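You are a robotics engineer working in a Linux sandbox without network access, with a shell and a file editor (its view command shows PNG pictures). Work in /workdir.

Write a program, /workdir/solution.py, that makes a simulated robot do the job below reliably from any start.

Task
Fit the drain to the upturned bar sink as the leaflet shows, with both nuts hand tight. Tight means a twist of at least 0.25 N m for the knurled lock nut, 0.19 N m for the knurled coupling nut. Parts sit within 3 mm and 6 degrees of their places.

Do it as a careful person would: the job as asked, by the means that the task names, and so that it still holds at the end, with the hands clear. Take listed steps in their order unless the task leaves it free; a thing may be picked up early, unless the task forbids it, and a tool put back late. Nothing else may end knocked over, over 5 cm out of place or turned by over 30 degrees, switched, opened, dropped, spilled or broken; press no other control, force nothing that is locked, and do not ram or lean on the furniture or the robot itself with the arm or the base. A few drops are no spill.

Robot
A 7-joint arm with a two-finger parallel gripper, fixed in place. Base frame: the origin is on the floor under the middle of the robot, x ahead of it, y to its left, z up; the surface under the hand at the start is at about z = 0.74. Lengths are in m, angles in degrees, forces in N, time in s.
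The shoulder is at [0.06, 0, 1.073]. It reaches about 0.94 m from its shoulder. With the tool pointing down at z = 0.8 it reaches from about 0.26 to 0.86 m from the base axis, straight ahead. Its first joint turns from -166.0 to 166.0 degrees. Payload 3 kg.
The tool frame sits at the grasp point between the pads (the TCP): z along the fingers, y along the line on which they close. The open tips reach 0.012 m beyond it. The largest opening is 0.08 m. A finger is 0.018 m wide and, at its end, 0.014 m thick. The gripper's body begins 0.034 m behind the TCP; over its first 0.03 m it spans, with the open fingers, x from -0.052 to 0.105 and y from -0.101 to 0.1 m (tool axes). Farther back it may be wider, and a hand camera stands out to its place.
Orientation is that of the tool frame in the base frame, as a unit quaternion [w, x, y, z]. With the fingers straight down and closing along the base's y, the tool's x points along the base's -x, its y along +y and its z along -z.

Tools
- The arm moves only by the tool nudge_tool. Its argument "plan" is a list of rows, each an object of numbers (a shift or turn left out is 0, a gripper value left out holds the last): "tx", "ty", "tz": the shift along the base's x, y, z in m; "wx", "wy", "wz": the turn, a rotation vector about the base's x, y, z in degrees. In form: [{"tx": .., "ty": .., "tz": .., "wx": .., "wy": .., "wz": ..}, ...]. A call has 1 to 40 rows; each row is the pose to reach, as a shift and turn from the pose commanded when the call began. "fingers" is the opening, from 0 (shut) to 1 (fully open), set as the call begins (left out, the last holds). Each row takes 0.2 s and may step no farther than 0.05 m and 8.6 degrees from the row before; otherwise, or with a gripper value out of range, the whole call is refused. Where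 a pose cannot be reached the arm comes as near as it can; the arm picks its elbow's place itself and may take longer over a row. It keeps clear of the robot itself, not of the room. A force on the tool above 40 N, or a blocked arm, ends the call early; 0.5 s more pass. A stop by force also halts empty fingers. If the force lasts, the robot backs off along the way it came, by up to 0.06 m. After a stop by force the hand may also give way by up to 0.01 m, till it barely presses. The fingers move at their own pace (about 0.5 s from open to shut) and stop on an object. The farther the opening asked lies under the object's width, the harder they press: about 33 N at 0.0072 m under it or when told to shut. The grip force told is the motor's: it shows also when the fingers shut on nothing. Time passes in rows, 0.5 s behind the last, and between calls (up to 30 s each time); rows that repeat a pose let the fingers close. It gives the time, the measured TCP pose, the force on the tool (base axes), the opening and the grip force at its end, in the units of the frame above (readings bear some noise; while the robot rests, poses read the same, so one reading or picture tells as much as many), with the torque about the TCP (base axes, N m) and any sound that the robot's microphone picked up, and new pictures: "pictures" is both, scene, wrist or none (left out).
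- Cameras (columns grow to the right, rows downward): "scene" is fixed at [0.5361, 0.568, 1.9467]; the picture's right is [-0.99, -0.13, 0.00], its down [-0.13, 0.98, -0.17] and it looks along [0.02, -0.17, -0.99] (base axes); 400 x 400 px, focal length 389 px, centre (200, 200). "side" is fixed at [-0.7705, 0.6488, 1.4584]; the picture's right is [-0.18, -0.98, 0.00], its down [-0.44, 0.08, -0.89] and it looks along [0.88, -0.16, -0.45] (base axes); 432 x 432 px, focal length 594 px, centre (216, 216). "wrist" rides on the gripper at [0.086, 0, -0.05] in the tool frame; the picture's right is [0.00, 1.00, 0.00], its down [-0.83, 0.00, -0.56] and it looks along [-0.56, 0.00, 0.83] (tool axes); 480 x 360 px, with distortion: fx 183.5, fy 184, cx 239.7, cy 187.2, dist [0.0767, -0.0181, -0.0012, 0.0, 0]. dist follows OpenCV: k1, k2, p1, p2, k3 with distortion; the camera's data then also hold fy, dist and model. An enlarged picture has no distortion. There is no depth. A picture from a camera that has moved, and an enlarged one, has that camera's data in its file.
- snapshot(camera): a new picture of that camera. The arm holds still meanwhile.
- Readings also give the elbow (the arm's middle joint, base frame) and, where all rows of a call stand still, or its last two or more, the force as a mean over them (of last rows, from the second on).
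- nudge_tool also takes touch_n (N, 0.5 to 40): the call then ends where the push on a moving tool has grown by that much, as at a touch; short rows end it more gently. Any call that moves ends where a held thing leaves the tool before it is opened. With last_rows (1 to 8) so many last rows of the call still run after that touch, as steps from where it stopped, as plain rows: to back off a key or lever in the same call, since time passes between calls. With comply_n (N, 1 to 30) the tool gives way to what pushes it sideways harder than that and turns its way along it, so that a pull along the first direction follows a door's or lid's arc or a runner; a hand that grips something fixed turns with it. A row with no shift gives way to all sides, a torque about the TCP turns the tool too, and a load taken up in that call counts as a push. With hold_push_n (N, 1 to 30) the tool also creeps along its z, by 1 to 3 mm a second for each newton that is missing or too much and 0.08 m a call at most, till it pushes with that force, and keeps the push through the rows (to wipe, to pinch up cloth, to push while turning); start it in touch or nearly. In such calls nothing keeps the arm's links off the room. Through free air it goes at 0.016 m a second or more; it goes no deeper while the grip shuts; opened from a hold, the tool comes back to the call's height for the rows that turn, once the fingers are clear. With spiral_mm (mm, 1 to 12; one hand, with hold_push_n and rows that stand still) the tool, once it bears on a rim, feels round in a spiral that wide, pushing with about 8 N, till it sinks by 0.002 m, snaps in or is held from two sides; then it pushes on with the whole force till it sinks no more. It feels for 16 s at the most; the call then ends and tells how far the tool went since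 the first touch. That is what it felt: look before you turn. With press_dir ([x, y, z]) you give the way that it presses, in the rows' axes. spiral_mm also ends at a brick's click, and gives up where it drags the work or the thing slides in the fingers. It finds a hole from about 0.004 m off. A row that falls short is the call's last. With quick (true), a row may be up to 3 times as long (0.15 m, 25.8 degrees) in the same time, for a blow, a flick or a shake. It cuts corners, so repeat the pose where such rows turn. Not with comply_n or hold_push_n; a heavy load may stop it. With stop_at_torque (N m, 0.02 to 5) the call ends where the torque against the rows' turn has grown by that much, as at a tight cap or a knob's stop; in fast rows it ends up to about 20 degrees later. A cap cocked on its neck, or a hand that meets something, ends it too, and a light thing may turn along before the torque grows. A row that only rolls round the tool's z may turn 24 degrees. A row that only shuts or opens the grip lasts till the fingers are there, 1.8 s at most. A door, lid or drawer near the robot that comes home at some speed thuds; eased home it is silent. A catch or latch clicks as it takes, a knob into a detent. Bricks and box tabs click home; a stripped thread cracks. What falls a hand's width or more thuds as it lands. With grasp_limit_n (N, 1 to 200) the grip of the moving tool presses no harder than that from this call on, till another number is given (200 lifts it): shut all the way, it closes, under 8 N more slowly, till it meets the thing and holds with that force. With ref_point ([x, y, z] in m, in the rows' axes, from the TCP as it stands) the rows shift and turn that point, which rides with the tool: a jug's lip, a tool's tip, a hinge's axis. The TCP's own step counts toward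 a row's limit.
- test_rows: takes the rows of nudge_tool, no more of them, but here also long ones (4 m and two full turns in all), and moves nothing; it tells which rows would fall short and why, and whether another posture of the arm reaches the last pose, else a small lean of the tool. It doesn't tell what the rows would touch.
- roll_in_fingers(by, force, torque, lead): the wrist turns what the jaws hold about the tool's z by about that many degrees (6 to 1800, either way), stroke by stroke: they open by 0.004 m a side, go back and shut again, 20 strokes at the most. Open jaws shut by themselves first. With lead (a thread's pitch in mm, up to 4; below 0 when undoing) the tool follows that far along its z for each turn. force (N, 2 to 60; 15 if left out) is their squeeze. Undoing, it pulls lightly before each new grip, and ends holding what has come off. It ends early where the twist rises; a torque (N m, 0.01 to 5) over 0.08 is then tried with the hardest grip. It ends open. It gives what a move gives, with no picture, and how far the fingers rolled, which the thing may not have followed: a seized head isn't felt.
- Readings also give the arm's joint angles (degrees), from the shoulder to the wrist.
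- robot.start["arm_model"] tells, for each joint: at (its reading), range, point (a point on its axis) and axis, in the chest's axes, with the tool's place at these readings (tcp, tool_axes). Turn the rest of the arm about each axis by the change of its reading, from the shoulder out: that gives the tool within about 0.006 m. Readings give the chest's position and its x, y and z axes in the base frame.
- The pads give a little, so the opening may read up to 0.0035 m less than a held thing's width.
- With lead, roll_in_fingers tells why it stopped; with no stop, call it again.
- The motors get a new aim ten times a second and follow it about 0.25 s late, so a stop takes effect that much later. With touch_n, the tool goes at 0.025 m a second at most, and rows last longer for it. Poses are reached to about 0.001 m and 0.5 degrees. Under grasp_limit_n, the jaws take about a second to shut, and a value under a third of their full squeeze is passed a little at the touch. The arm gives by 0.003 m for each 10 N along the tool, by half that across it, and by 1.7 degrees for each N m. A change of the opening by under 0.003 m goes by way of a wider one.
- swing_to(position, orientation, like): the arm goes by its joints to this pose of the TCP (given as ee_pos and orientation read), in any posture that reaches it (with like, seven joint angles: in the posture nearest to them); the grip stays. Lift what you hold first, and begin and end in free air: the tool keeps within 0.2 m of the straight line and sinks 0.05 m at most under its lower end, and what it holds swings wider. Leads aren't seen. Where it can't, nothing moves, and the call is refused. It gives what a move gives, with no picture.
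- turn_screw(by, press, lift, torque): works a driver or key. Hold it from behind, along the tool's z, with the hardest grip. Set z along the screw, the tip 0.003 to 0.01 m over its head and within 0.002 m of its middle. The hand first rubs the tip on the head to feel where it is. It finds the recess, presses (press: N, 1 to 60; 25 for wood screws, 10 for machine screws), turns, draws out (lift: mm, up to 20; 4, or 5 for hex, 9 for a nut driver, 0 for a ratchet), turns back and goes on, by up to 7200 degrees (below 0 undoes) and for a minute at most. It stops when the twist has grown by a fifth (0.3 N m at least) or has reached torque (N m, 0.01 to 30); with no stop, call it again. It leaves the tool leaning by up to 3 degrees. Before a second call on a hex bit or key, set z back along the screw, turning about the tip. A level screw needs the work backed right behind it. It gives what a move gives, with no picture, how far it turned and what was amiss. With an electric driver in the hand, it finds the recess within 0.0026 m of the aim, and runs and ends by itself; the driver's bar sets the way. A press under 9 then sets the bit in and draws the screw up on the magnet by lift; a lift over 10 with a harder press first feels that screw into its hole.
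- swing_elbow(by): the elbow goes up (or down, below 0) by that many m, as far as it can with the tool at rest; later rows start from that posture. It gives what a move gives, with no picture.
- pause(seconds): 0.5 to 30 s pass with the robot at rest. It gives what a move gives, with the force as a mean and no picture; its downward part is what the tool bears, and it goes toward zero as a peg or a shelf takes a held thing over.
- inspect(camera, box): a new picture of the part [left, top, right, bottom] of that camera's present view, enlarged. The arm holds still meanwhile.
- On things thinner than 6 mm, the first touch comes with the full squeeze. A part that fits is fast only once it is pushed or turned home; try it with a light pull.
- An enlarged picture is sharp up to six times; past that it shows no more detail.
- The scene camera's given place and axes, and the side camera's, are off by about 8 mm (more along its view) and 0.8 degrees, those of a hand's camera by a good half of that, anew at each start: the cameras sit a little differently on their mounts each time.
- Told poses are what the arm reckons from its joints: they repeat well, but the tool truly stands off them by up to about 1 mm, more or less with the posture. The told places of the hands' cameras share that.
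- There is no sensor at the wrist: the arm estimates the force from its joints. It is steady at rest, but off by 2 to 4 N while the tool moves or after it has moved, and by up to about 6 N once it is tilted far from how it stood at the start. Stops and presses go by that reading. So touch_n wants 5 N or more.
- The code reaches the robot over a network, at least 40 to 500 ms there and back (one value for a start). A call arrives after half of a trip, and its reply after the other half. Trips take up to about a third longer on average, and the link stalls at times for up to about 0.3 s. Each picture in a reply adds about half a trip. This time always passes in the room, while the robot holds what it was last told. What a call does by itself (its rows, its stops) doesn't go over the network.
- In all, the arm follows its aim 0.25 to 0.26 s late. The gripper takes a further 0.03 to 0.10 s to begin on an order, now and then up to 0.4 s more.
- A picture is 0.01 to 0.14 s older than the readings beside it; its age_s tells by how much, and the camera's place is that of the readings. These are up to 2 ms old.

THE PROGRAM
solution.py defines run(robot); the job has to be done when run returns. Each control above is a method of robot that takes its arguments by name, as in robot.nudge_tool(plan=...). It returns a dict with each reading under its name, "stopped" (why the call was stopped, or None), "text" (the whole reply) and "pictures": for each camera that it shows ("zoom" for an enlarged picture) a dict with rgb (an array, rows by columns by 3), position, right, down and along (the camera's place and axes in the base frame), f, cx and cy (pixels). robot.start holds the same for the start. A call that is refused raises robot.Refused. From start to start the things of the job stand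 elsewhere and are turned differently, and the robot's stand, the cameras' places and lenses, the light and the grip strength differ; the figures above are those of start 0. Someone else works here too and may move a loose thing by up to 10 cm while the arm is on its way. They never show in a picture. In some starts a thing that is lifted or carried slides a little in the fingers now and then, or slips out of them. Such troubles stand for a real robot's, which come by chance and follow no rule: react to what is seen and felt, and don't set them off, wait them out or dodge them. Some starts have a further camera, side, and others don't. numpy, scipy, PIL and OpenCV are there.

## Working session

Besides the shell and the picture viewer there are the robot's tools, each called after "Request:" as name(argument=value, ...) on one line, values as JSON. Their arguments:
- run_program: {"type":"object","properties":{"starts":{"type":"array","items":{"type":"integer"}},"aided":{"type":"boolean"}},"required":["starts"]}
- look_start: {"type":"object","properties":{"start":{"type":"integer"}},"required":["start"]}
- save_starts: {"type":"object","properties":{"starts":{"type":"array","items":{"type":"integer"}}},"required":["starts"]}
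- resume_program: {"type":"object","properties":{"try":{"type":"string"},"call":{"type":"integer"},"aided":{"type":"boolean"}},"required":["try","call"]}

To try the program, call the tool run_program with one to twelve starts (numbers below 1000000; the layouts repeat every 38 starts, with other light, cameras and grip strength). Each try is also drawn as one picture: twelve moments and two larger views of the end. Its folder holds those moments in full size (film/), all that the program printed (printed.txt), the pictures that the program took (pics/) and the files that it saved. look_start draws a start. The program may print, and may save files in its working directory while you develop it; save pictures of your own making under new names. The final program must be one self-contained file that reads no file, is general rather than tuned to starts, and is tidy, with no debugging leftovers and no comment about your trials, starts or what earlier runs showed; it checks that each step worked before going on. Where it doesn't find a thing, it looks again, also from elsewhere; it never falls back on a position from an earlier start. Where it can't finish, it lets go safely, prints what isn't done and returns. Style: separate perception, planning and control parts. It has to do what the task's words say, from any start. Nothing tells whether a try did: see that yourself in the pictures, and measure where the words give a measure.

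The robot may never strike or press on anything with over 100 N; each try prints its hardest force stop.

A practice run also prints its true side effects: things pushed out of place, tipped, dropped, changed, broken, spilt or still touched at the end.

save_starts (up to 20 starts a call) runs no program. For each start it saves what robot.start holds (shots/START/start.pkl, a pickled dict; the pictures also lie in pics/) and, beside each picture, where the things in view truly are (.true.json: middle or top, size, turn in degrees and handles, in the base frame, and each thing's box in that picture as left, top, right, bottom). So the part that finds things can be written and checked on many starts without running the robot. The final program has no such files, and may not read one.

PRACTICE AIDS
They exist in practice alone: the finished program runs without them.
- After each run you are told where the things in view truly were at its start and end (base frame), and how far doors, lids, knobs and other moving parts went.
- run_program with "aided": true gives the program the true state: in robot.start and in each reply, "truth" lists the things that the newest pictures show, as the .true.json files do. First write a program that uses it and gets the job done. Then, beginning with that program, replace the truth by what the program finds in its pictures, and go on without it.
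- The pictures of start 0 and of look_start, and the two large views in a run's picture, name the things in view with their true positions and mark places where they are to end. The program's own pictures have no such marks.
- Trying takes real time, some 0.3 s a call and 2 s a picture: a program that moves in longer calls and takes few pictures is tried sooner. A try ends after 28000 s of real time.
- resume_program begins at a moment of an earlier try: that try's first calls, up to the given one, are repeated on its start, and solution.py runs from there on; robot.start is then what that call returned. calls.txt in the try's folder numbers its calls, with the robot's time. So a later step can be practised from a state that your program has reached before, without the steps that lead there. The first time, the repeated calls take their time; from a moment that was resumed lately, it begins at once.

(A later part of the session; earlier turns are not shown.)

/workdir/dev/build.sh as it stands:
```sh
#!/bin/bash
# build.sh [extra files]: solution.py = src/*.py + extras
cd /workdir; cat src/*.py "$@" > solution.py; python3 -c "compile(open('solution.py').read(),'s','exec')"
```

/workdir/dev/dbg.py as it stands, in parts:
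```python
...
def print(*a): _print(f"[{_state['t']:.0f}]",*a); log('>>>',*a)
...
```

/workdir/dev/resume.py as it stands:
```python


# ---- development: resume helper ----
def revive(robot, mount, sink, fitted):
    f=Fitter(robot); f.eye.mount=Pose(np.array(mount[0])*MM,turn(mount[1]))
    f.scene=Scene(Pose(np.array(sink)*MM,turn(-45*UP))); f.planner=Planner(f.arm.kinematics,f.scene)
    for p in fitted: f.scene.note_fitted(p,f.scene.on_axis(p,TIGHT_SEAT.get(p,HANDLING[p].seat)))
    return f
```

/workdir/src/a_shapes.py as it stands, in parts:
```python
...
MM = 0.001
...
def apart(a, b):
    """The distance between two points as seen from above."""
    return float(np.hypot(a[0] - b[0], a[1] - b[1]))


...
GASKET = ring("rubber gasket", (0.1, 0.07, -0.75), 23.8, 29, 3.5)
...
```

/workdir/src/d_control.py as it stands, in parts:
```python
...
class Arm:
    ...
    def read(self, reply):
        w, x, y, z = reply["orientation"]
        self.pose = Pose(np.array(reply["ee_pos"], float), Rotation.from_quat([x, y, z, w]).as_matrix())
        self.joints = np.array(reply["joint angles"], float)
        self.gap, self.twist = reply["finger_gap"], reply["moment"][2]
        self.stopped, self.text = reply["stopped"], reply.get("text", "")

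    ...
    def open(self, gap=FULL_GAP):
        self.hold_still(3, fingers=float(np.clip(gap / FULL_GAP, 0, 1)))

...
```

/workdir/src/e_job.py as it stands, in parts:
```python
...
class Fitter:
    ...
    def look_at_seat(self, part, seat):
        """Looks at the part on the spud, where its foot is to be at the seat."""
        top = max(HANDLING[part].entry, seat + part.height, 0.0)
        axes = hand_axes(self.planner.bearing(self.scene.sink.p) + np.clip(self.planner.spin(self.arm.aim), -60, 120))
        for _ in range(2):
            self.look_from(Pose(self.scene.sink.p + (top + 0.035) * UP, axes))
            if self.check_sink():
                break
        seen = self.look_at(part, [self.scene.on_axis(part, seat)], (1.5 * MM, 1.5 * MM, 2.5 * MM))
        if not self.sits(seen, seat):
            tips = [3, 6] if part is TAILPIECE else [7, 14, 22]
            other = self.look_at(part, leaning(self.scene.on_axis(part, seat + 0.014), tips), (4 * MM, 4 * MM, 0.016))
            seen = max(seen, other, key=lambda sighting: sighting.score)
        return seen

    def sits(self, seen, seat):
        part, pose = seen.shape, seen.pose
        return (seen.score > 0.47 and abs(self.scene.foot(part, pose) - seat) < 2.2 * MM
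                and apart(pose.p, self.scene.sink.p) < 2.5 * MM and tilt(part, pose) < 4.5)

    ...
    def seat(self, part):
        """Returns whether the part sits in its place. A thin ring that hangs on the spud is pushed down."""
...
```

```bash
cd /workdir && cat > dev/x1.py <<'EOF'
def _run(robot):
    p=np.array(robot.start['ee_pos'])
    mount,sink=min([(([-4.4,-2.8,3.9],[-0.4,-0.1,0.2]),[499.2,385.2,906.3]),(([7.8,0.9,-0.7],[-0.3,-0.4,0.4]),[357.7,456.,907.5]),(([-2.,0.5,0.8],[-0.3,-0.5,0.1]),[357.4,386.,907.8])],key=lambda m:apart(np.array(m[1])*MM,p))
    f=revive(robot,mount,sink,[]); f.part=GASKET
    print(f.seat(GASKET))
EOF
dev/build.sh dev/dbg.py dev/resume.py dev/x1.py; grep -n " 10[12]\.. s" runs/022_start7/calls.txt; grep -n " 8[12]\.. s" runs/022_start8/calls.txt
```

```text
46:46 102.3 s nudge_tool
37:37 81.1 s nudge_tool
38:38 82.5 s nudge_tool
```

Request:
resume_program(try="022_start6", call=56, aided=true)

```text
start 6: the program ran to its end; ended at 165 s after 16 calls; force stops 0; side effects: none; picture: runs/023_start6/film.png
truly, at the start (base frame, m): rubber gasket middle [0.272, 0.513, 0.759], turned -45.0 degrees; fibre friction ring middle [0.209, 0.605, 0.758], turned -45.0 degrees; pressure ring middle [0.355, 0.728, 0.753], turned 35.0 degrees; flanged washer middle [0.665, 0.088, 0.758], turned -95.0 degrees; chrome tailpiece middle [0.684, 0.272, 0.794], turned 114.0 degrees; knurled lock nut middle [0.414, 0.605, 0.755], turned -99.0 degrees; knurled coupling nut middle [0.74, 0.208, 0.757], turned -61.0 degrees; bar sink middle [0.499, 0.385, 0.828], turned -45.0 degrees
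truly, at the end (base frame, m): rubber gasket middle [0.499, 0.385, 0.861], turned -76.0 degrees; fibre friction ring middle [0.209, 0.605, 0.758], turned -45.0 degrees; pressure ring middle [0.355, 0.728, 0.753], turned 35.0 degrees; flanged washer middle [0.665, 0.088, 0.758], turned -95.0 degrees; chrome tailpiece middle [0.684, 0.272, 0.794], turned 114.0 degrees; knurled lock nut middle [0.414, 0.605, 0.755], turned -99.0 degrees; knurled coupling nut middle [0.74, 0.208, 0.757], turned -61.0 degrees; bar sink middle [0.499, 0.385, 0.828], turned -45.0 degrees; drain job board middle [0.491, 0.378, 0.749], turned -45.0 degrees; drain leaflet middle [0.911, 0.454, 0.873], turned -44.0 degrees
[164] True
```

Request:
resume_program(try="022_start7", call=46, aided=true)

```text
start 7: the program ran to its end; ended at 125 s after 16 calls; force stops 0; side effects: none; picture: runs/024_start7/film.png
truly, at the start (base frame, m): rubber gasket middle [0.131, 0.583, 0.759], turned -45.0 degrees; fibre friction ring middle [0.067, 0.675, 0.758], turned -45.0 degrees; pressure ring middle [0.146, 0.812, 0.753], turned 92.0 degrees; flanged washer middle [0.634, 0.159, 0.758], turned 95.0 degrees; chrome tailpiece middle [0.619, 0.413, 0.794], turned 33.0 degrees; knurled lock nut middle [0.257, 0.778, 0.755], turned 138.0 degrees; knurled coupling nut middle [0.491, 0.136, 0.757], turned 162.0 degrees; bar sink middle [0.357, 0.456, 0.828], turned -45.0 degrees; drain job board middle [0.35, 0.449, 0.749], turned -45.0 degrees
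truly, at the end (base frame, m): rubber gasket middle [0.358, 0.456, 0.861], turned -64.0 degrees; fibre friction ring middle [0.067, 0.675, 0.758], turned -45.0 degrees; pressure ring middle [0.146, 0.812, 0.753], turned 92.0 degrees; flanged washer middle [0.634, 0.159, 0.758], turned 95.0 degrees; chrome tailpiece middle [0.619, 0.413, 0.794], turned 33.0 degrees; knurled lock nut middle [0.257, 0.778, 0.755], turned 137.0 degrees; knurled coupling nut middle [0.491, 0.136, 0.757], turned 162.0 degrees; bar sink middle [0.357, 0.456, 0.828], turned -45.0 degrees; drain job board middle [0.35, 0.449, 0.749], turned -45.0 degrees; drain leaflet middle [0.773, 0.53, 0.873], turned -42.0 degrees
[124] True
```

Request:
resume_program(try="022_start8", call=38, aided=true)

```text
start 8: the program ran to its end; ended at 106 s after 16 calls; force stops 0; side effects: none; picture: runs/025_start8/film.png
truly, at the start (base frame, m): rubber gasket middle [0.131, 0.513, 0.759], turned -45.0 degrees; fibre friction ring middle [0.067, 0.605, 0.758], turned -45.0 degrees; pressure ring middle [0.183, 0.709, 0.753], turned -39.0 degrees; flanged washer middle [0.447, 0.202, 0.758], turned 111.0 degrees; chrome tailpiece middle [0.641, 0.3, 0.794], turned 169.0 degrees; knurled lock nut middle [0.309, 0.654, 0.755], turned -6.0 degrees; knurled coupling nut middle [0.499, 0.253, 0.757], turned 26.0 degrees; bar sink middle [0.357, 0.385, 0.828], turned -45.0 degrees; drain job board middle [0.35, 0.378, 0.749], turned -45.0 degrees
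truly, at the end (base frame, m): rubber gasket middle [0.358, 0.385, 0.861], turned -69.0 degrees; fibre friction ring middle [0.067, 0.605, 0.758], turned -45.0 degrees; pressure ring middle [0.183, 0.709, 0.753], turned -39.0 degrees; flanged washer middle [0.447, 0.202, 0.758], turned 111.0 degrees; chrome tailpiece middle [0.641, 0.3, 0.794], turned 169.0 degrees; knurled lock nut middle [0.309, 0.654, 0.755], turned -6.0 degrees; knurled coupling nut middle [0.499, 0.253, 0.757], turned 26.0 degrees; bar sink middle [0.357, 0.385, 0.828], turned -45.0 degrees; drain job board middle [0.35, 0.378, 0.749], turned -45.0 degrees
[105] True
```

```bash
cd /workdir && for r in 023_start6 024_start7 025_start8; do echo == $r; grep "look_at_seat\|touch_n.: 10" runs/$r/log.txt | cut -c1-150; done
```

```text
== 023_start6
  #2 look_at_seat 0.1s scale 5.5: rubber gasket fit 0.45 col 0.97 p[500.4 387.1 861.7] tilt 0.8 err[  1.4   4.1 -14.3] ttilt 26
  #3 look_at_seat 0.1s scale 3.5: rubber gasket fit 0.70 col 1.00 p[499.7 384.  874.7] tilt 25.6 err[ 0.7  1.  -1.3] ttilt 26
   [160] nudge n24 {'touch_n': 10} p[502.3 374.8 876.2] F[-1.   0.   0.4] Mz0.14 g69.5/0.1 j3 -15 
  #5 look_at_seat 0.1s scale 5.5: rubber gasket fit 0.72 col 1.00 p[499.4 384.8 859.5] tilt 1.0 err[ 0.4 -0.2 -1.5] ttilt 0
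== 024_start7
  #2 look_at_seat 0.1s scale 5.5: rubber gasket fit 0.49 col 1.00 p[357.2 459.6 864.9] tilt 7.0 err[  1.2   3.6 -12.1] ttilt 23
  #3 look_at_seat 0.1s scale 3.5: rubber gasket fit 0.56 col 1.00 p[356.9 455.4 876. ] tilt 22.7 err[ 0.9 -0.6 -1. ] ttilt 23
   [120] nudge n24 {'touch_n': 10} p[347.2 453.4 877.5] F[ 0.7 -0.7  0. ] Mz-0.01 g70.4/0.1 j3 -26 
  #5 look_at_seat 0.1s scale 5.5: rubber gasket fit 0.74 col 1.00 p[358.7 455.9 861.2] tilt 0.5 err[ 0.7 -0.1  0.2] ttilt 0
== 025_start8
  #2 look_at_seat 0.1s scale 5.5: rubber gasket fit 0.35 col 1.00 p[357.3 387.9 865.6] tilt 1.6 err[  2.3   2.9 -10.4] ttilt 25
  #3 look_at_seat 0.1s scale 3.5: rubber gasket fit 0.68 col 1.00 p[355.7 385.9 876. ] tilt 24.7 err[0.7 0.9 0. ] ttilt 25
   [102] nudge n24 {'touch_n': 10} p[347.6 383.2 878. ] F[ 0.   0.8 -0.2] Mz0.18 g69.6/0.0 j3 -9 
  #5 look_at_seat 0.1s scale 5.5: rubber gasket fit 0.78 col 1.00 p[358.4 386.  861.2] tilt 0.3 err[0.4 1.  0.2] ttilt 0
```

```bash
cd /workdir && python3 - <<'EOF'
def sub(path,old,new,count=1):
    s=open(path).read(); assert s.count(old)>=1,(path,old[:60]); open(path,'w').write(s.replace(old,new,count))
sub('src/e_job.py',"        if not self.sits(seen, seat):\n            tips","        if seen.score < 0.65 or not self.sits(seen, seat):\n            tips")
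EOF
dev/build.sh dev/dbg.py
```

```text
(no output)
```

Request:
run_program(starts=[1,5,32,13], aided=true)

```text
start 1: the program ran to its end; ended at 193 s after 140 calls; force stops 0; side effects: none; picture: runs/026_start1/film.png
truly, at the start (base frame, m): rubber gasket middle [0.237, 0.689, 0.759], turned -45.0 degrees; fibre friction ring middle [0.173, 0.781, 0.758], turned -45.0 degrees; pressure ring middle [0.429, 0.803, 0.753], turned 38.0 degrees; flanged washer middle [0.585, 0.426, 0.758], turned 103.0 degrees; chrome tailpiece middle [0.531, 0.37, 0.794], turned -149.0 degrees; knurled lock nut middle [0.086, 0.805, 0.755], turned 41.0 degrees; knurled coupling nut middle [0.672, 0.361, 0.757], turned -164.0 degrees; bar sink middle [0.463, 0.562, 0.828], turned -45.0 degrees
truly, at the end (base frame, m): rubber gasket middle [0.462, 0.562, 0.861], turned -65.0 degrees; fibre friction ring middle [0.464, 0.562, 0.863], turned -57.0 degrees; pressure ring middle [0.429, 0.803, 0.753], turned 38.0 degrees; flanged washer middle [0.585, 0.426, 0.758], turned 103.0 degrees; chrome tailpiece middle [0.531, 0.37, 0.794], turned -149.0 degrees; knurled lock nut middle [0.086, 0.805, 0.755], turned 41.0 degrees; knurled coupling nut middle [0.672, 0.361, 0.757], turned -164.0 degrees; bar sink middle [0.463, 0.562, 0.828], turned -45.0 degrees; drain job board middle [0.456, 0.555, 0.749], turned -45.0 degrees; crew t-shirt middle [0.116, 1.059, 0.786], its own corners (two of the hem, then the upper outer ends) [[0.207, 1.155, 0.746], [0.121, 1.043, 0.745], [0.111, 1.199, 0.748], [0.212, 1.077, 0.745]], the middle of its top edge [-0.001, 0.988, 0.752], 14% lying open
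[83] The rubber gasket is in its place.
[129] The fibre friction ring is in its place.
[132] The pressure ring: there is no way to take it.
[137] The pressure ring: there is no way to take it.
[142] The pressure ring: there is no way to take it.
[148] The pressure ring: there is no way to take it.
[152] The pressure ring: there is no way to take it.
[158] The pressure ring: there is no way to take it.
[162] The pressure ring: there is no way to take it.
[168] The pressure ring: there is no way to take it.
[173] The pressure ring: there is no way to take it.
[178] The pressure ring: there is no way to take it.
[183] The pressure ring: there is no way to take it.
[188] The pressure ring: there is no way to take it.
[192] Stopped: the pressure ring could not be fitted.
[192] Not done: fit the pressure ring, fit the knurled lock nut, tighten the knurled lock nut, fit the flanged washer, fit the chrome tailpiece, fit the knurled coupling nut, tighten the knurled coupling nut

start 5: the program ran to its end; ended at 1099 s after 601 calls; force stops 0; side effects: none; picture: runs/026_start5/film.png
truly, at the start (base frame, m): rubber gasket middle [0.202, 0.654, 0.759], turned -45.0 degrees; fibre friction ring middle [0.138, 0.746, 0.758], turned -45.0 degrees; pressure ring middle [0.244, 0.726, 0.753], turned 140.0 degrees; flanged washer middle [0.494, 0.248, 0.758], turned -80.0 degrees; chrome tailpiece middle [0.69, 0.362, 0.794], turned 24.0 degrees; knurled lock nut middle [0.376, 0.813, 0.754], turned 19.0 degrees; knurled coupling nut middle [0.552, 0.363, 0.757], turned 1.0 degrees; bar sink middle [0.428, 0.527, 0.828], turned -45.0 degrees
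truly, at the end (base frame, m): rubber gasket middle [0.424, 0.527, 0.861], turned -71.0 degrees; fibre friction ring middle [0.424, 0.526, 0.863], turned -66.0 degrees; pressure ring middle [0.424, 0.525, 0.869], turned 111.0 degrees; flanged washer middle [0.424, 0.526, 0.908], turned -57.0 degrees; chrome tailpiece middle [0.424, 0.525, 0.954], turned 47.0 degrees; knurled lock nut middle [0.423, 0.526, 0.88], turned -153.0 degrees; knurled coupling nut middle [0.423, 0.526, 0.907], turned 156.0 degrees; bar sink middle [0.423, 0.526, 0.828], turned -49.0 degrees; drain job board middle [0.42, 0.52, 0.749], turned -45.0 degrees
[116] The rubber gasket is in its place.
[165] The fibre friction ring is in its place.
[214] The pressure ring is in its place.
[272] The knurled lock nut is in its place.
[491] The knurled lock nut is tight: it held 0.42 N m.
[547] The flanged washer is in its place.
[591] The chrome tailpiece is in its place.
[662] The knurled coupling nut is in its place.
[1090] The knurled coupling nut is tight: it held 0.28 N m.

start 32: the program ran to its end; ended at 979 s after 564 calls; force stops 0; side effects: none; picture: runs/026_start32/film.png
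truly, at the start (base frame, m): rubber gasket middle [0.202, 0.583, 0.759], turned -45.0 degrees; fibre friction ring middle [0.138, 0.675, 0.758], turned -45.0 degrees; pressure ring middle [0.365, 0.748, 0.753], turned 71.0 degrees; flanged washer middle [0.622, 0.13, 0.758], turned 172.0 degrees; chrome tailpiece middle [0.745, 0.194, 0.794], turned -76.0 degrees; knurled lock nut middle [0.057, 0.634, 0.755], turned -159.0 degrees; knurled coupling nut middle [0.494, 0.16, 0.757], turned 2.0 degrees; bar sink middle [0.428, 0.456, 0.828], turned -45.0 degrees; drain job board middle [0.421, 0.449, 0.749], turned -45.0 degrees
truly, at the end (base frame, m): rubber gasket middle [0.423, 0.454, 0.861], turned -89.0 degrees; fibre friction ring middle [0.424, 0.452, 0.863], turned -72.0 degrees; pressure ring middle [0.424, 0.452, 0.869], turned 56.0 degrees; flanged washer middle [0.423, 0.453, 0.908], turned -154.0 degrees; chrome tailpiece middle [0.423, 0.452, 0.954], turned -43.0 degrees; knurled lock nut middle [0.423, 0.453, 0.88], turned 151.0 degrees; knurled coupling nut middle [0.423, 0.453, 0.907], turned -150.0 degrees; bar sink middle [0.423, 0.453, 0.828], turned -51.0 degrees; drain job board middle [0.421, 0.449, 0.749], turned -45.0 degrees
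[80] The rubber gasket: it slipped out of the fingers.
[153] The rubber gasket is in its place.
[199] The fibre friction ring is in its place.
[243] The pressure ring is in its place.
[286] The knurled lock nut is in its place.
[487] The knurled lock nut is tight: it held 0.41 N m.
[530] The flanged washer is in its place.
[586] The chrome tailpiece is in its place.
[630] The knurled coupling nut is in its place.
[972] The knurled coupling nut is tight: it held 0.31 N m.

start 13: the program ran to its end; ended at 1253 s after 637 calls; force stops 0; side effects: none; picture: runs/026_start13/film.png
truly, at the start (base frame, m): rubber gasket middle [0.131, 0.513, 0.759], turned -45.0 degrees; fibre friction ring middle [0.067, 0.605, 0.758], turned -45.0 degrees; pressure ring middle [0.021, 0.505, 0.753], turned -31.0 degrees; flanged washer middle [0.65, 0.204, 0.758], turned 169.0 degrees; chrome tailpiece middle [0.584, 0.109, 0.794], turned -12.0 degrees; knurled lock nut middle [0.338, 0.638, 0.754], turned 15.0 degrees; knurled coupling nut middle [0.402, 0.167, 0.757], turned 74.0 degrees; bar sink middle [0.357, 0.385, 0.828], turned -45.0 degrees
truly, at the end (base frame, m): rubber gasket middle [0.316, 0.341, 0.861], turned -89.0 degrees; fibre friction ring middle [0.316, 0.341, 0.863], turned -62.0 degrees; pressure ring middle [0.316, 0.341, 0.869], turned -92.0 degrees; flanged washer middle [0.316, 0.341, 0.908], turned -139.0 degrees; chrome tailpiece middle [0.317, 0.341, 0.954], turned 27.0 degrees; knurled lock nut middle [0.316, 0.341, 0.88], turned -5.0 degrees; knurled coupling nut middle [0.316, 0.341, 0.907], turned -144.0 degrees; bar sink middle [0.316, 0.341, 0.828], turned -53.0 degrees; drain job board middle [0.35,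 0.378, 0.749], turned -45.0 degrees
[97] The rubber gasket is in its place.
[143] The fibre friction ring is in its place.
[173] The pressure ring: it slipped out of the fingers.
[236] The pressure ring is in its place.
[256] The knurled lock nut: the fingers met something on the way down.
[304] The knurled lock nut is in its place.
[589] The knurled lock nut is tight: it held 0.40 N m.
[624] The flanged washer: it slipped out of the fingers.
[709] The flanged washer: it is not where it seemed to be.
[787] The flanged washer is in its place.
[830] The chrome tailpiece is in its place.
[883] The knurled coupling nut is in its place.
[1244] The knurled coupling nut is tight: it held 0.35 N m.
```

```bash
cd /workdir; grep "check_sink\|>>>\|measure_sink\|find_sink" runs/026_start13/log.txt | sed -E 's/ col 1.00//; s/[0-9.]*s scale [0-9.]*: bar sink//; s/tilt 0.0//; s/ttilt 0//' | cut -c1-120
```

```text
  #3 find_sink  fit 0.72 p[355.3 385.4 903.6]  err[-1.7  0.4 -3.4] 
  measure_sink 31.0s mount [-1.1 -0.2 -2.1] [-0.4 -0.  -0.1] sink [356.9 385.2 906.6]
  #14 check_sink  fit 0.69 p[357.4 385.5 906.6]  err[ 0.4  0.5 -0.4] 
  #16 check_sink  fit 0.69 p[357.5 385.6 906.6]  err[ 0.5  0.6 -0.4] 
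  #18 check_sink  fit 0.67 p[357.5 385.5 906.8]  err[ 0.5  0.5 -0.2] 
  #19 check_sink  fit 0.67 p[357.2 385.3 906.7]  err[ 0.2  0.3 -0.3] 
>>> The rubber gasket is in its place.
  #25 check_sink  fit 0.67 p[357.2 385.3 906.8]  err[ 0.2  0.3 -0.2] 
  #26 check_sink  fit 0.70 p[357.  385.1 906.9]  err[-0.   0.1 -0.1] 
>>> The fibre friction ring is in its place.
>>> The pressure ring: it slipped out of the fingers.
  #35 check_sink  fit 0.67 p[357.2 385.1 906.6]  err[ 0.2  0.1 -0.4] 
  #36 check_sink  fit 0.70 p[357.2 385.2 906.6]  err[ 0.2  0.2 -0.4] 
>>> The pressure ring is in its place.
>>> The knurled lock nut: the fingers met something on the way down.
  #43 check_sink  fit 0.67 p[357.5 385.3 906.4]  err[ 0.5  0.3 -0.6] 
  #44 check_sink  fit 0.70 p[357.1 384.7 907. ]  err[ 0.1 -0.3 -0. ] 
>>> The knurled lock nut is in its place.
  #46 check_sink  fit 0.75 p[356.6 384.6 906.9]  err[-0.4 -0.4 -0.1] 
  #48 check_sink  fit 0.74 p[355.3 384.3 907.1]  err[-0.7 -0.7  0.1] 
  #50 check_sink  fit 0.12 p[360.9 377.8 907.2]  err[41.9 33.8  0.2] 
  #53 find_sink  fit 0.71 p[319.  343.4 905.8]  err[ 0.  -0.6 -1.2] 
  #54 check_sink  fit 0.75 p[319.4 343.5 907. ]  err[ 0.4 -0.5  0. ] 
  #56 check_sink  fit 0.71 p[319.3 343.5 906.6]  err[ 0.3 -0.5 -0.4] 
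  #58 check_sink  fit 0.71 p[319.2 343.4 906.6]  err[ 0.2 -0.6 -0.4] 
  #60 check_sink  fit 0.71 p[319.4 343.6 906.6]  err[ 0.4 -0.4 -0.4] 
>>> The knurled lock nut is tight: it held 0.40 N m.
>>> The flanged washer: it slipped out of the fingers.
>>> The flanged washer: it is not where it seemed to be.
  #115 check_sink  fit 0.65 p[319.2 343.3 906.8]  err[ 0.2 -0.7 -0.2] 
  #116 check_sink  fit 0.51 p[319.8 343.7 906.9]  err[ 0.8 -0.3 -0.1] 
>>> The flanged washer is in its place.
  #123 check_sink  fit 0.70 p[319.8 343.8 906.5]  err[ 0.8 -0.2 -0.5] 
  #124 check_sink  fit 0.63 p[319.7 343.6 906.5]  err[ 0.7 -0.4 -0.5] 
>>> The chrome tailpiece is in its place.
  #132 check_sink  fit 0.62 p[319.6 343.6 906.2]  err[ 0.6 -0.4 -0.8] 
  #134 check_sink  fit 0.66 p[319.6 343.6 906.6]  err[ 0.6 -0.4 -0.4] 
>>> The knurled coupling nut is in its place.
>>> The knurled coupling nut is tight: it held 0.35 N m.
  #157 check_sink  fit 0.73 p[315.9 340.9 906.5]  err[-0.1 -0.1 -0.5] 
```

```bash
cd /workdir && for s in 5 32 13; do grep -h "TWIST" runs/026_start$s/log.txt | awk '{printf "%s@%s %s%s; ",$4,$6,$8,$9}'; echo; done; awk '/fibre friction ring is in/{f=1} f' runs/026_start1/log.txt | head -12 | cut -c1-200
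```

```text
0.43@42 [-142.0,-45.0]; 0.27@12 [-149.0,-45.0]; 0.42@15 [-149.0,-45.0]; 0.20@45 [-126.0,-45.0]; 0.11@45 [159.0,-45.0]; 0.32@15 [158.0,-47.0]; 0.24@18 [157.0,-47.0]; 
0.47@33 [160.0,-48.0]; 0.35@36 [156.0,-48.0]; 0.06@15 [-144.0,-48.0]; 0.33@18 [-148.0,-49.0]; 0.29@18 [-149.0,-50.0]; 
0.43@15 [-1.0,-51.0]; 0.37@15 [-2.0,-51.0]; 0.46@42 [-142.0,-52.0]; 0.24@45 [-143.0,-52.0]; 
>>> The fibre friction ring is in its place.
   [132] nudge n12  p[380.6 728.5 940.4] F[ 0.1  1.2 -1.1] Mz0.06 g79.9/0.0 j3 -7 
  spot 0.7s sc 1.1 ure ring 0.64/1.0 [429.2 802.9 753.4] T0
  spot 0.3s sc 1.1 ling nut 0.40/0.7 [424.9 799.2 757.7] T1
  spot 0.3s sc 1.1 n holder 0.39/1.0 [433.8 801.4 753. ] T7; n holder 0.32/1.0 [428.7 809.1 753. ] T14
  #25 confirm 0.4s scale 4.0: pressure ring fit 0.55 col 1.00 p[429.7 803.2 752.7] tilt 0.5 err[ 0.7  0.2 -0.3] ttilt 0
  scan 5.7s SCAN lock nut 0.53; ure ring 0.55
>>> The pressure ring: there is no way to take it.
   [136] nudge n3 {'fingers': 1.0} p[380.6 728.4 940.4] F[ 0.2  1.3 -0.7] Mz0.1 g79.9/0.1 j3 -7 
   [137] nudge n3  p[380.2 728.4 940. ] F[-0.3  0.3 -1.4] Mz-0.04 g79.9/0.0 j3 -7 
  spot 0.4s sc 1.1 ure ring 0.63/1.0 [429.  802.9 753.5] T0
  spot 0.2s sc 1.1 ling nut 0.39/1.0 [428.3 802.6 758.1] T15
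```

```bash
cd /workdir && ls && wc -l src/*.py && cat dev/build.sh && cat src/a_shapes.py
```

```text
dev
pics
runs
shots
solution.py
src
src_ctx2
start0
  352 src/a_shapes.py
  339 src/b_percept.py
  372 src/c_plan.py
  139 src/d_control.py
  520 src/e_job.py
 1722 total
#!/bin/bash
# build.sh [extra files]: solution.py = src/*.py + extras
cd /workdir; cat src/*.py "$@" > solution.py; python3 -c "compile(open('solution.py').read(),'s','exec')"
"""Fits the drain to the upturned bar sink, in the order of the leaflet.

The parts of this file: shapes, perception, planning, control, and the job itself.
Lengths are in m and angles in degrees, unless a name or a comment says otherwise.
"""
import contextlib
import copy
import functools
from dataclasses import dataclass

import cv2
import numpy as np
from scipy.optimize import least_squares
from scipy.spatial.transform import Rotation

MM = 0.001
UP = np.array([0.0, 0.0, 1.0])
TABLE_Z = 0.74


class Failure(Exception):
    """A step did not work."""


class NoWay(Failure):
    """No pose or path was found; nothing has moved."""


class Slip(Failure):
    """The part has left the fingers."""


def unit(v):
    v = np.asarray(v, float)
    return v / (np.linalg.norm(v, axis=-1, keepdims=True) + 1e-12)


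def turn(rotvec):
    """The matrix of a rotation vector in degrees."""
    return Rotation.from_rotvec(np.asarray(rotvec, float), degrees=True).as_matrix()


def rotvec_of(matrix):
    return Rotation.from_matrix(matrix).as_rotvec(degrees=True)


def turn_onto(a, b):
    """The shortest turn that takes direction a to direction b."""
    axis = np.cross(a, b)
    if np.linalg.norm(axis) < 1e-9:
        axis = np.cross(a, [1.0, 0.0, 0.0] if abs(a[0]) < 0.9 else [0.0, 1.0, 0.0])
    return turn(unit(axis) * angle_between(a, b))


def angle_between(a, b):
    return float(np.degrees(np.arccos(np.clip(unit(a) @ unit(b), -1, 1))))


def heading(yaw):
    return np.array([np.cos(np.radians(yaw)), np.sin(np.radians(yaw)), 0.0])


def azimuth(v):
    return float(np.degrees(np.arctan2(v[1], v[0])))


def wrap(angle):
    return (angle + 180.0) % 360.0 - 180.0


def flat(v):
    return np.array([v[0], v[1], 0.0])


def apart(a, b):
    """The distance between two points as seen from above."""
    return float(np.hypot(a[0] - b[0], a[1] - b[1]))


@dataclass
class Pose:
    """A frame: its origin, and its axes as the columns of a matrix."""
    p: np.ndarray
    R: np.ndarray

    @property
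    def axis(self):
        return self.R[:, 2]

    def to_world(self, points):
        return np.asarray(points) @ self.R.T + self.p

    def to_local(self, points):
        return (np.asarray(points) - self.p) @ self.R

    def __matmul__(self, other):
        return Pose(self.to_world(other.p), self.R @ other.R)

    def inverse(self):
        return Pose(-self.R.T @ self.p, self.R.T)

    def shifted(self, by):
        return Pose(self.p + by, self.R)

    def turned(self, rotation, about):
        return Pose(about + rotation @ (self.p - about), rotation @ self.R)


def outside(*beyond):
    """The distance from a solid, given how far beyond each of its faces the points lie."""
    beyond = np.array(beyond)
    return np.linalg.norm(beyond.clip(0), axis=0) + np.minimum(beyond.max(axis=0), 0)


def lattice(reach, step):
    axes = [np.arange(-round(r / step), round(r / step) + 1) * step for r in reach]
    return np.stack(np.meshgrid(*axes), axis=-1).reshape(-1, 3)


def upright(point):
    return Pose(np.array(point, float), np.eye(3))


# ======================================================================================
# Shapes
# ======================================================================================

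class Lathe:
    """A round thing. Its frame sits in its middle, with z along its axis.

    section: the corners of its cross-section as (radius, height over its foot) in mm.
    rims: those corners that show as edges. walls: (radius, from, to) of long outer walls.
    tint: its colour, as the logarithms of red to green, green to blue and green to the surroundings.
    """
    CELL = 0.25 * MM

    def __init__(self, name, tint, section, rims, walls=()):
        self.name, self.tint = name, np.array(tint)
        section = np.array(section, float) * MM
        self.radius, self.height = section.max(axis=0)
        self.bore = section[:, 0].min()
        self.section = section - [0, self.height / 2]
        self.rims = np.array(rims, float) * MM - [0, self.height / 2]
        self.walls = [np.array(w) * MM - [0, self.height / 2, self.height / 2] for w in walls]
        self.solid = np.zeros((int(self.height / self.CELL) + 2, int(self.radius / self.CELL) + 2), np.uint8)
        cv2.fillPoly(self.solid, [np.round(section / self.CELL).astype(np.int32)], 1)
        self.solid = cv2.erode(self.solid, np.ones((3, 3), np.uint8), borderValue=0)

    def outline(self, eye, step):
        """Points on the edges and their directions, for an eye in the thing's own frame."""
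        points, tangents = [], []
        for r, z in self.rims:
            a = np.linspace(0, 2 * np.pi, max(12, int(2 * np.pi * r / step)), endpoint=False)
            points.append(np.c_[r * np.cos(a), r * np.sin(a), np.full(len(a), z)])
            tangents.append(np.c_[-np.sin(a), np.cos(a), 0 * a])
        for r, low, high in self.walls:
            spread = np.degrees(np.arccos(min(1.0, r / (np.hypot(*eye[:2]) + 1e-9))))
            for side in (-spread, spread) if spread > 20 else ():
                z = np.arange(low, high, 1.6 * step)
                points.append(r * heading(azimuth(eye) + side) + z[:, None] * UP)
                tangents.append(np.tile(UP, (len(z), 1)))
        return np.vstack(points), np.vstack(tangents)

    def swatch(self, eye):
        """Points on the faces that the eye (own frame) sees, and the tint that they have."""
        middles = [a + share * (b - a) for a, b in zip(self.section, np.roll(self.section, -1, axis=0))
                   for share in (0.35, 0.65) if np.linalg.norm(b - a) > 2.5 * MM]
        points = np.array([r * heading(a) + z * UP for r, z in middles for a in range(0, 360, 15)])
        return points[~self.hides(points, eye)], self.tint

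    def hides(self, points, eye):
        """Which of the points (own frame) the thing hides from the eye."""
        way = unit(eye - points)
        size = np.hypot(self.radius, self.height / 2)
        nearest = -(points * way).sum(axis=1, keepdims=True)
        along = nearest + np.arange(-size, size, 0.7 * MM)
        q = points[:, None] + along[..., None] * way[:, None]
        row = np.round((q[..., 2] + self.height / 2) / self.CELL).astype(int)
        col = np.round(np.hypot(q[..., 0], q[..., 1]) / self.CELL).astype(int)
        inside = self.solid[row.clip(0, self.solid.shape[0] - 1), col.clip(0, self.solid.shape[1] - 1)]
        return ((inside > 0) & (along > 0.5 * MM)).any(axis=1)

    def depth(self, axis):
        """How far its lowest point lies under its middle when its axis points that way."""
        return float((self.section[:, 0] * np.hypot(*axis[:2]) - self.section[:, 1] * axis[2]).max())

    def frame(self, margin=0.0):
        """Points round the thing, that far outside it."""
        return np.array([(self.radius + margin) * heading(a) + side * (self.height + margin) / 2 * UP
                         for a in range(0, 360, 20) for side in (-1, 1)])

    def distance(self, points):
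        radius = self.walls[0][0] if self.walls else self.radius
        return outside(np.hypot(points[:, 0], points[:, 1]) - radius, np.abs(points[:, 2]) - self.height / 2)


class Tube(Lathe):
    """A chrome tube. Its wall mirrors what is round it, so it is told by its dark mouth where that shows."""
    MOUTH_TINT = np.array([0.15, 0.18, -0.9])

    def swatch(self, eye):
        end = np.sign(eye[2]) * self.height / 2 * UP
        if angle_between(eye - end, end) > 60:
            return super().swatch(eye)
        return np.array([end + share * self.bore * heading(a) for share in (0.35, 0.7) for a in range(0, 360, 30)]), self.MOUTH_TINT


class Block:
    """A box between two corners."""

    def __init__(self, low, high):
        self.low, self.high = np.minimum(low, high), np.maximum(low, high)

    def hides(self, points, eye):
        way = eye - points + 1e-12
        a, b = (self.low - points) / way, (self.high - points) / way
        enter, leave = np.minimum(a, b).max(axis=1), np.maximum(a, b).min(axis=1)
        return (enter < leave) & (leave > 0) & (enter < 1)

    def distance(self, points):
        return outside(*np.maximum(self.low - points, points - self.high).T)

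    def surface(self, step):
        axes = [np.linspace(a, b, int(np.ceil((b - a) / step)) + 1) for a, b in zip(self.low, self.high)]
        grid = np.stack(np.meshgrid(*axes), axis=-1).reshape(-1, 3)
        return grid[((grid == self.low) | (grid == self.high)).any(axis=1)]


def ring(name, tint, inner, outer, height):
    corners = [(inner, 0), (outer, 0), (outer, height), (inner, height)]
    return Lathe(name, tint, corners, corners)


GASKET = ring("rubber gasket", (0.1, 0.07, -0.75), 23.8, 29, 3.5)
FIBRE_RING = ring("fibre friction ring", (0.58, 0.13, -0.25), 23.8, 29, 1.9)
PRESSURE_RING = Lathe("pressure ring", (0.08, 0.08, 0.08),
                      [(23.8, 0), (29, 0), (29, 9), (24.8, 9), (23.8, 8)],
                      [(23.8, 0), (29, 0), (29, 9), (24.8, 9), (23.8, 8)])
LOCK_NUT = Lathe("knurled lock nut", (0.23, 0.48, -0.15),
                 [(23.6, 0), (28.5, 0), (28.5, 12.2), (28, 13), (23.6, 13)],
                 [(23.6, 0.4), (28.4, 0), (28.1, 13), (23.6, 13)])
WASHER = Lathe("flanged washer", (0.05, 0.08, 0.15),
               [(11.4, 0), (13.6, 0), (14.4, 1), (14.4, 8), (18, 8), (18, 9.8), (13.8, 9.8), (13.8, 16.5),
                (12.8, 18), (11.4, 18)],
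               [(11.4, 0), (13.6, 0), (18, 8), (18, 9.6), (12.8, 18), (11.4, 18)])
TAILPIECE = Tube("chrome tailpiece", (0.14, 0.15, -0.2),
                 [(14.4, 0), (17.8, 0), (17.8, 1.5), (15.9, 1.5), (15.9, 90), (14.4, 90)],
                 [(14.4, 0), (17.8, 0), (17.8, 1.5), (15.9, 90), (14.4, 90)], walls=[(15.9, 5, 87)])
COUPLING_NUT = Lathe("knurled coupling nut", (0.05, 0.06, 0.25),
                     [(19.5, 0), (24.2, 0), (24.2, 15), (23.7, 16), (16.65, 16), (16.65, 13), (19.5, 13)],
                     [(19.5, 0), (24.0, 0), (23.8, 16), (16.65, 16), (16.65, 13)])
HOLDER = ring("wooden holder", (0.17, 0.24, 0.12), 15.5, 25, 6)
RAILS_HEIGHT = 8 * MM
RAILS = Block([-14 * MM, -38 * MM, 0], [14 * MM, 38 * MM, RAILS_HEIGHT])
THIN_RINGS = (GASKET, FIBRE_RING)
WIDE_RINGS = (GASKET, FIBRE_RING, PRESSURE_RING, LOCK_NUT)
PARTS = (GASKET, FIBRE_RING, PRESSURE_RING, LOCK_NUT, WASHER, TAILPIECE, COUPLING_NUT)
PITCH = 2.2 * MM


def top_side(part, pose):
    """The direction in which the part's top lies. The wide rings are the same from both sides."""
    return -pose.axis if part in WIDE_RINGS and pose.axis[2] < 0 else pose.axis


def tilt(part, pose):
    return angle_between(top_side(part, pose), UP)


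def has_toppled(part, pose):
    return tilt(part, pose) > 40


class Handling:
    """How a part is held and where it goes, in mm and N.

    width: what the fingers close on. toe: the height of the fingertips over the part's foot.
    entry: the top of what it has to pass; seat: where its foot comes to rest; both over the spud's mouth.
    """

    def __init__(self, force, width, toe, entry, seat):
        self.force = force
        self.width, self.toe, self.entry, self.seat = np.array([width, toe, entry, seat]) * MM


HANDLING = {GASKET: Handling(15, 5.2, -4.5, 0, -48),
            FIBRE_RING: Handling(8, 58, -4.5, 0, -44.5),
            PRESSURE_RING: Handling(25, 58, 1.5, 0, -42.6),
            LOCK_NUT: Handling(25, 57, 2.5, 0, -27),
            WASHER: Handling(15, 27.6, 11.5, 0, -8),
            TAILPIECE: Handling(25, 31.8, 56, 10, 1.9),
            COUPLING_NUT: Handling(20, 48.4, 3, 92, 0)}
TIGHT_SEAT = {LOCK_NUT: -33.6 * MM, COUPLING_NUT: -8 * MM}
TIGHT_TWIST = {LOCK_NUT: 0.25, COUPLING_NUT: 0.19}


class Sink:
    """The upturned sink. Its frame sits in the mouth of the spud; the label lies toward -y."""
    name = "bar sink"
    SPUD_HEIGHT = 48 * MM
    SHOULDER = -24 * MM
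    HEIGHT = 158 * MM
    BOARD_THICKNESS = 9 * MM
    SPUD = Lathe("spud", (0.1, 0.1, 0), [(15, 0), (22.7, 0), (22.7, 21.5), (18, 26), (18, 34), (18.7, 35), (18.7, 46.5),
                          (17.6, 48), (16, 48), (15, 47)], [(15, 47)])
    SPUD_MIDDLE = np.array([0, 0, -SPUD_HEIGHT / 2])
    BOWL = Block(np.array([-100, -100, -158]) * MM, np.array([100, 100, -50]) * MM)
    PATCHES = np.array([(42, 82, -55, 55, -47.4), (-82, -42, -55, 55, -47.4), (-35, 35, -75, -55, -47.7)]) * MM

    def frame(self, half):
        """Points round the spud and the bottom, out to half on each side."""
        return np.array([(x, y, -self.SPUD_HEIGHT) for x in (-half, half) for y in (-half, half)] + [(0, 0, 0.02)])

    def outline(self, eye, step):
        points, tangents = self.SPUD.outline(eye - self.SPUD_MIDDLE, step / 3)
        points, tangents = [points + self.SPUD_MIDDLE], [tangents]
        for left, right, near, far, z in self.PATCHES:
            corners = np.array([(left, near, z), (right, near, z), (right, far, z), (left, far, z)])
            for a, b in zip(corners, np.roll(corners, -1, axis=0)):
                length = np.linalg.norm(b - a)
                along = np.arange(2 * MM, length - MM, 1.5 * step)
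                points.append(a + along[:, None] * unit(b - a))
                tangents.append(np.tile(unit(b - a), (len(along), 1)))
        return np.vstack(points), np.vstack(tangents)

    def hides(self, points, eye):
        return self.SPUD.hides(points - self.SPUD_MIDDLE, eye - self.SPUD_MIDDLE) | self.BOWL.hides(points, eye)


SINK = Sink()
TIP = 12 * MM
FULL_GAP = 0.08


def finger_blocks(gap):
    """The two fingers in the tool frame."""
    blocks = []
    for side in (-1, 1):
        for x, inner, outer, low, high in ((9.5, -1.5, 14, -11, 12), (10.5, 5, 21, -22, -11), (11, 10, 27, -36, -22)):
            blocks.append(Block([-x * MM, side * (gap / 2 + inner * MM), low * MM],
                                [x * MM, side * (gap / 2 + outer * MM), high * MM]))
    return blocks


PALM = Block(np.array([-20, -102, -100]) * MM, np.array([20, 102, -34]) * MM)
BODY_BLOCKS = (PALM,
               Block(np.array([-53, -30, -100]) * MM, np.array([-28, 30, -58]) * MM),
               Block(np.array([68, -16, -80]) * MM, np.array([106, 16, -38]) * MM),
               Block(np.array([20, -7, -102]) * MM, np.array([75, 7, -65]) * MM),
               Block(np.array([-46, -46, -260]) * MM, np.array([46, 46, -100]) * MM))
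```

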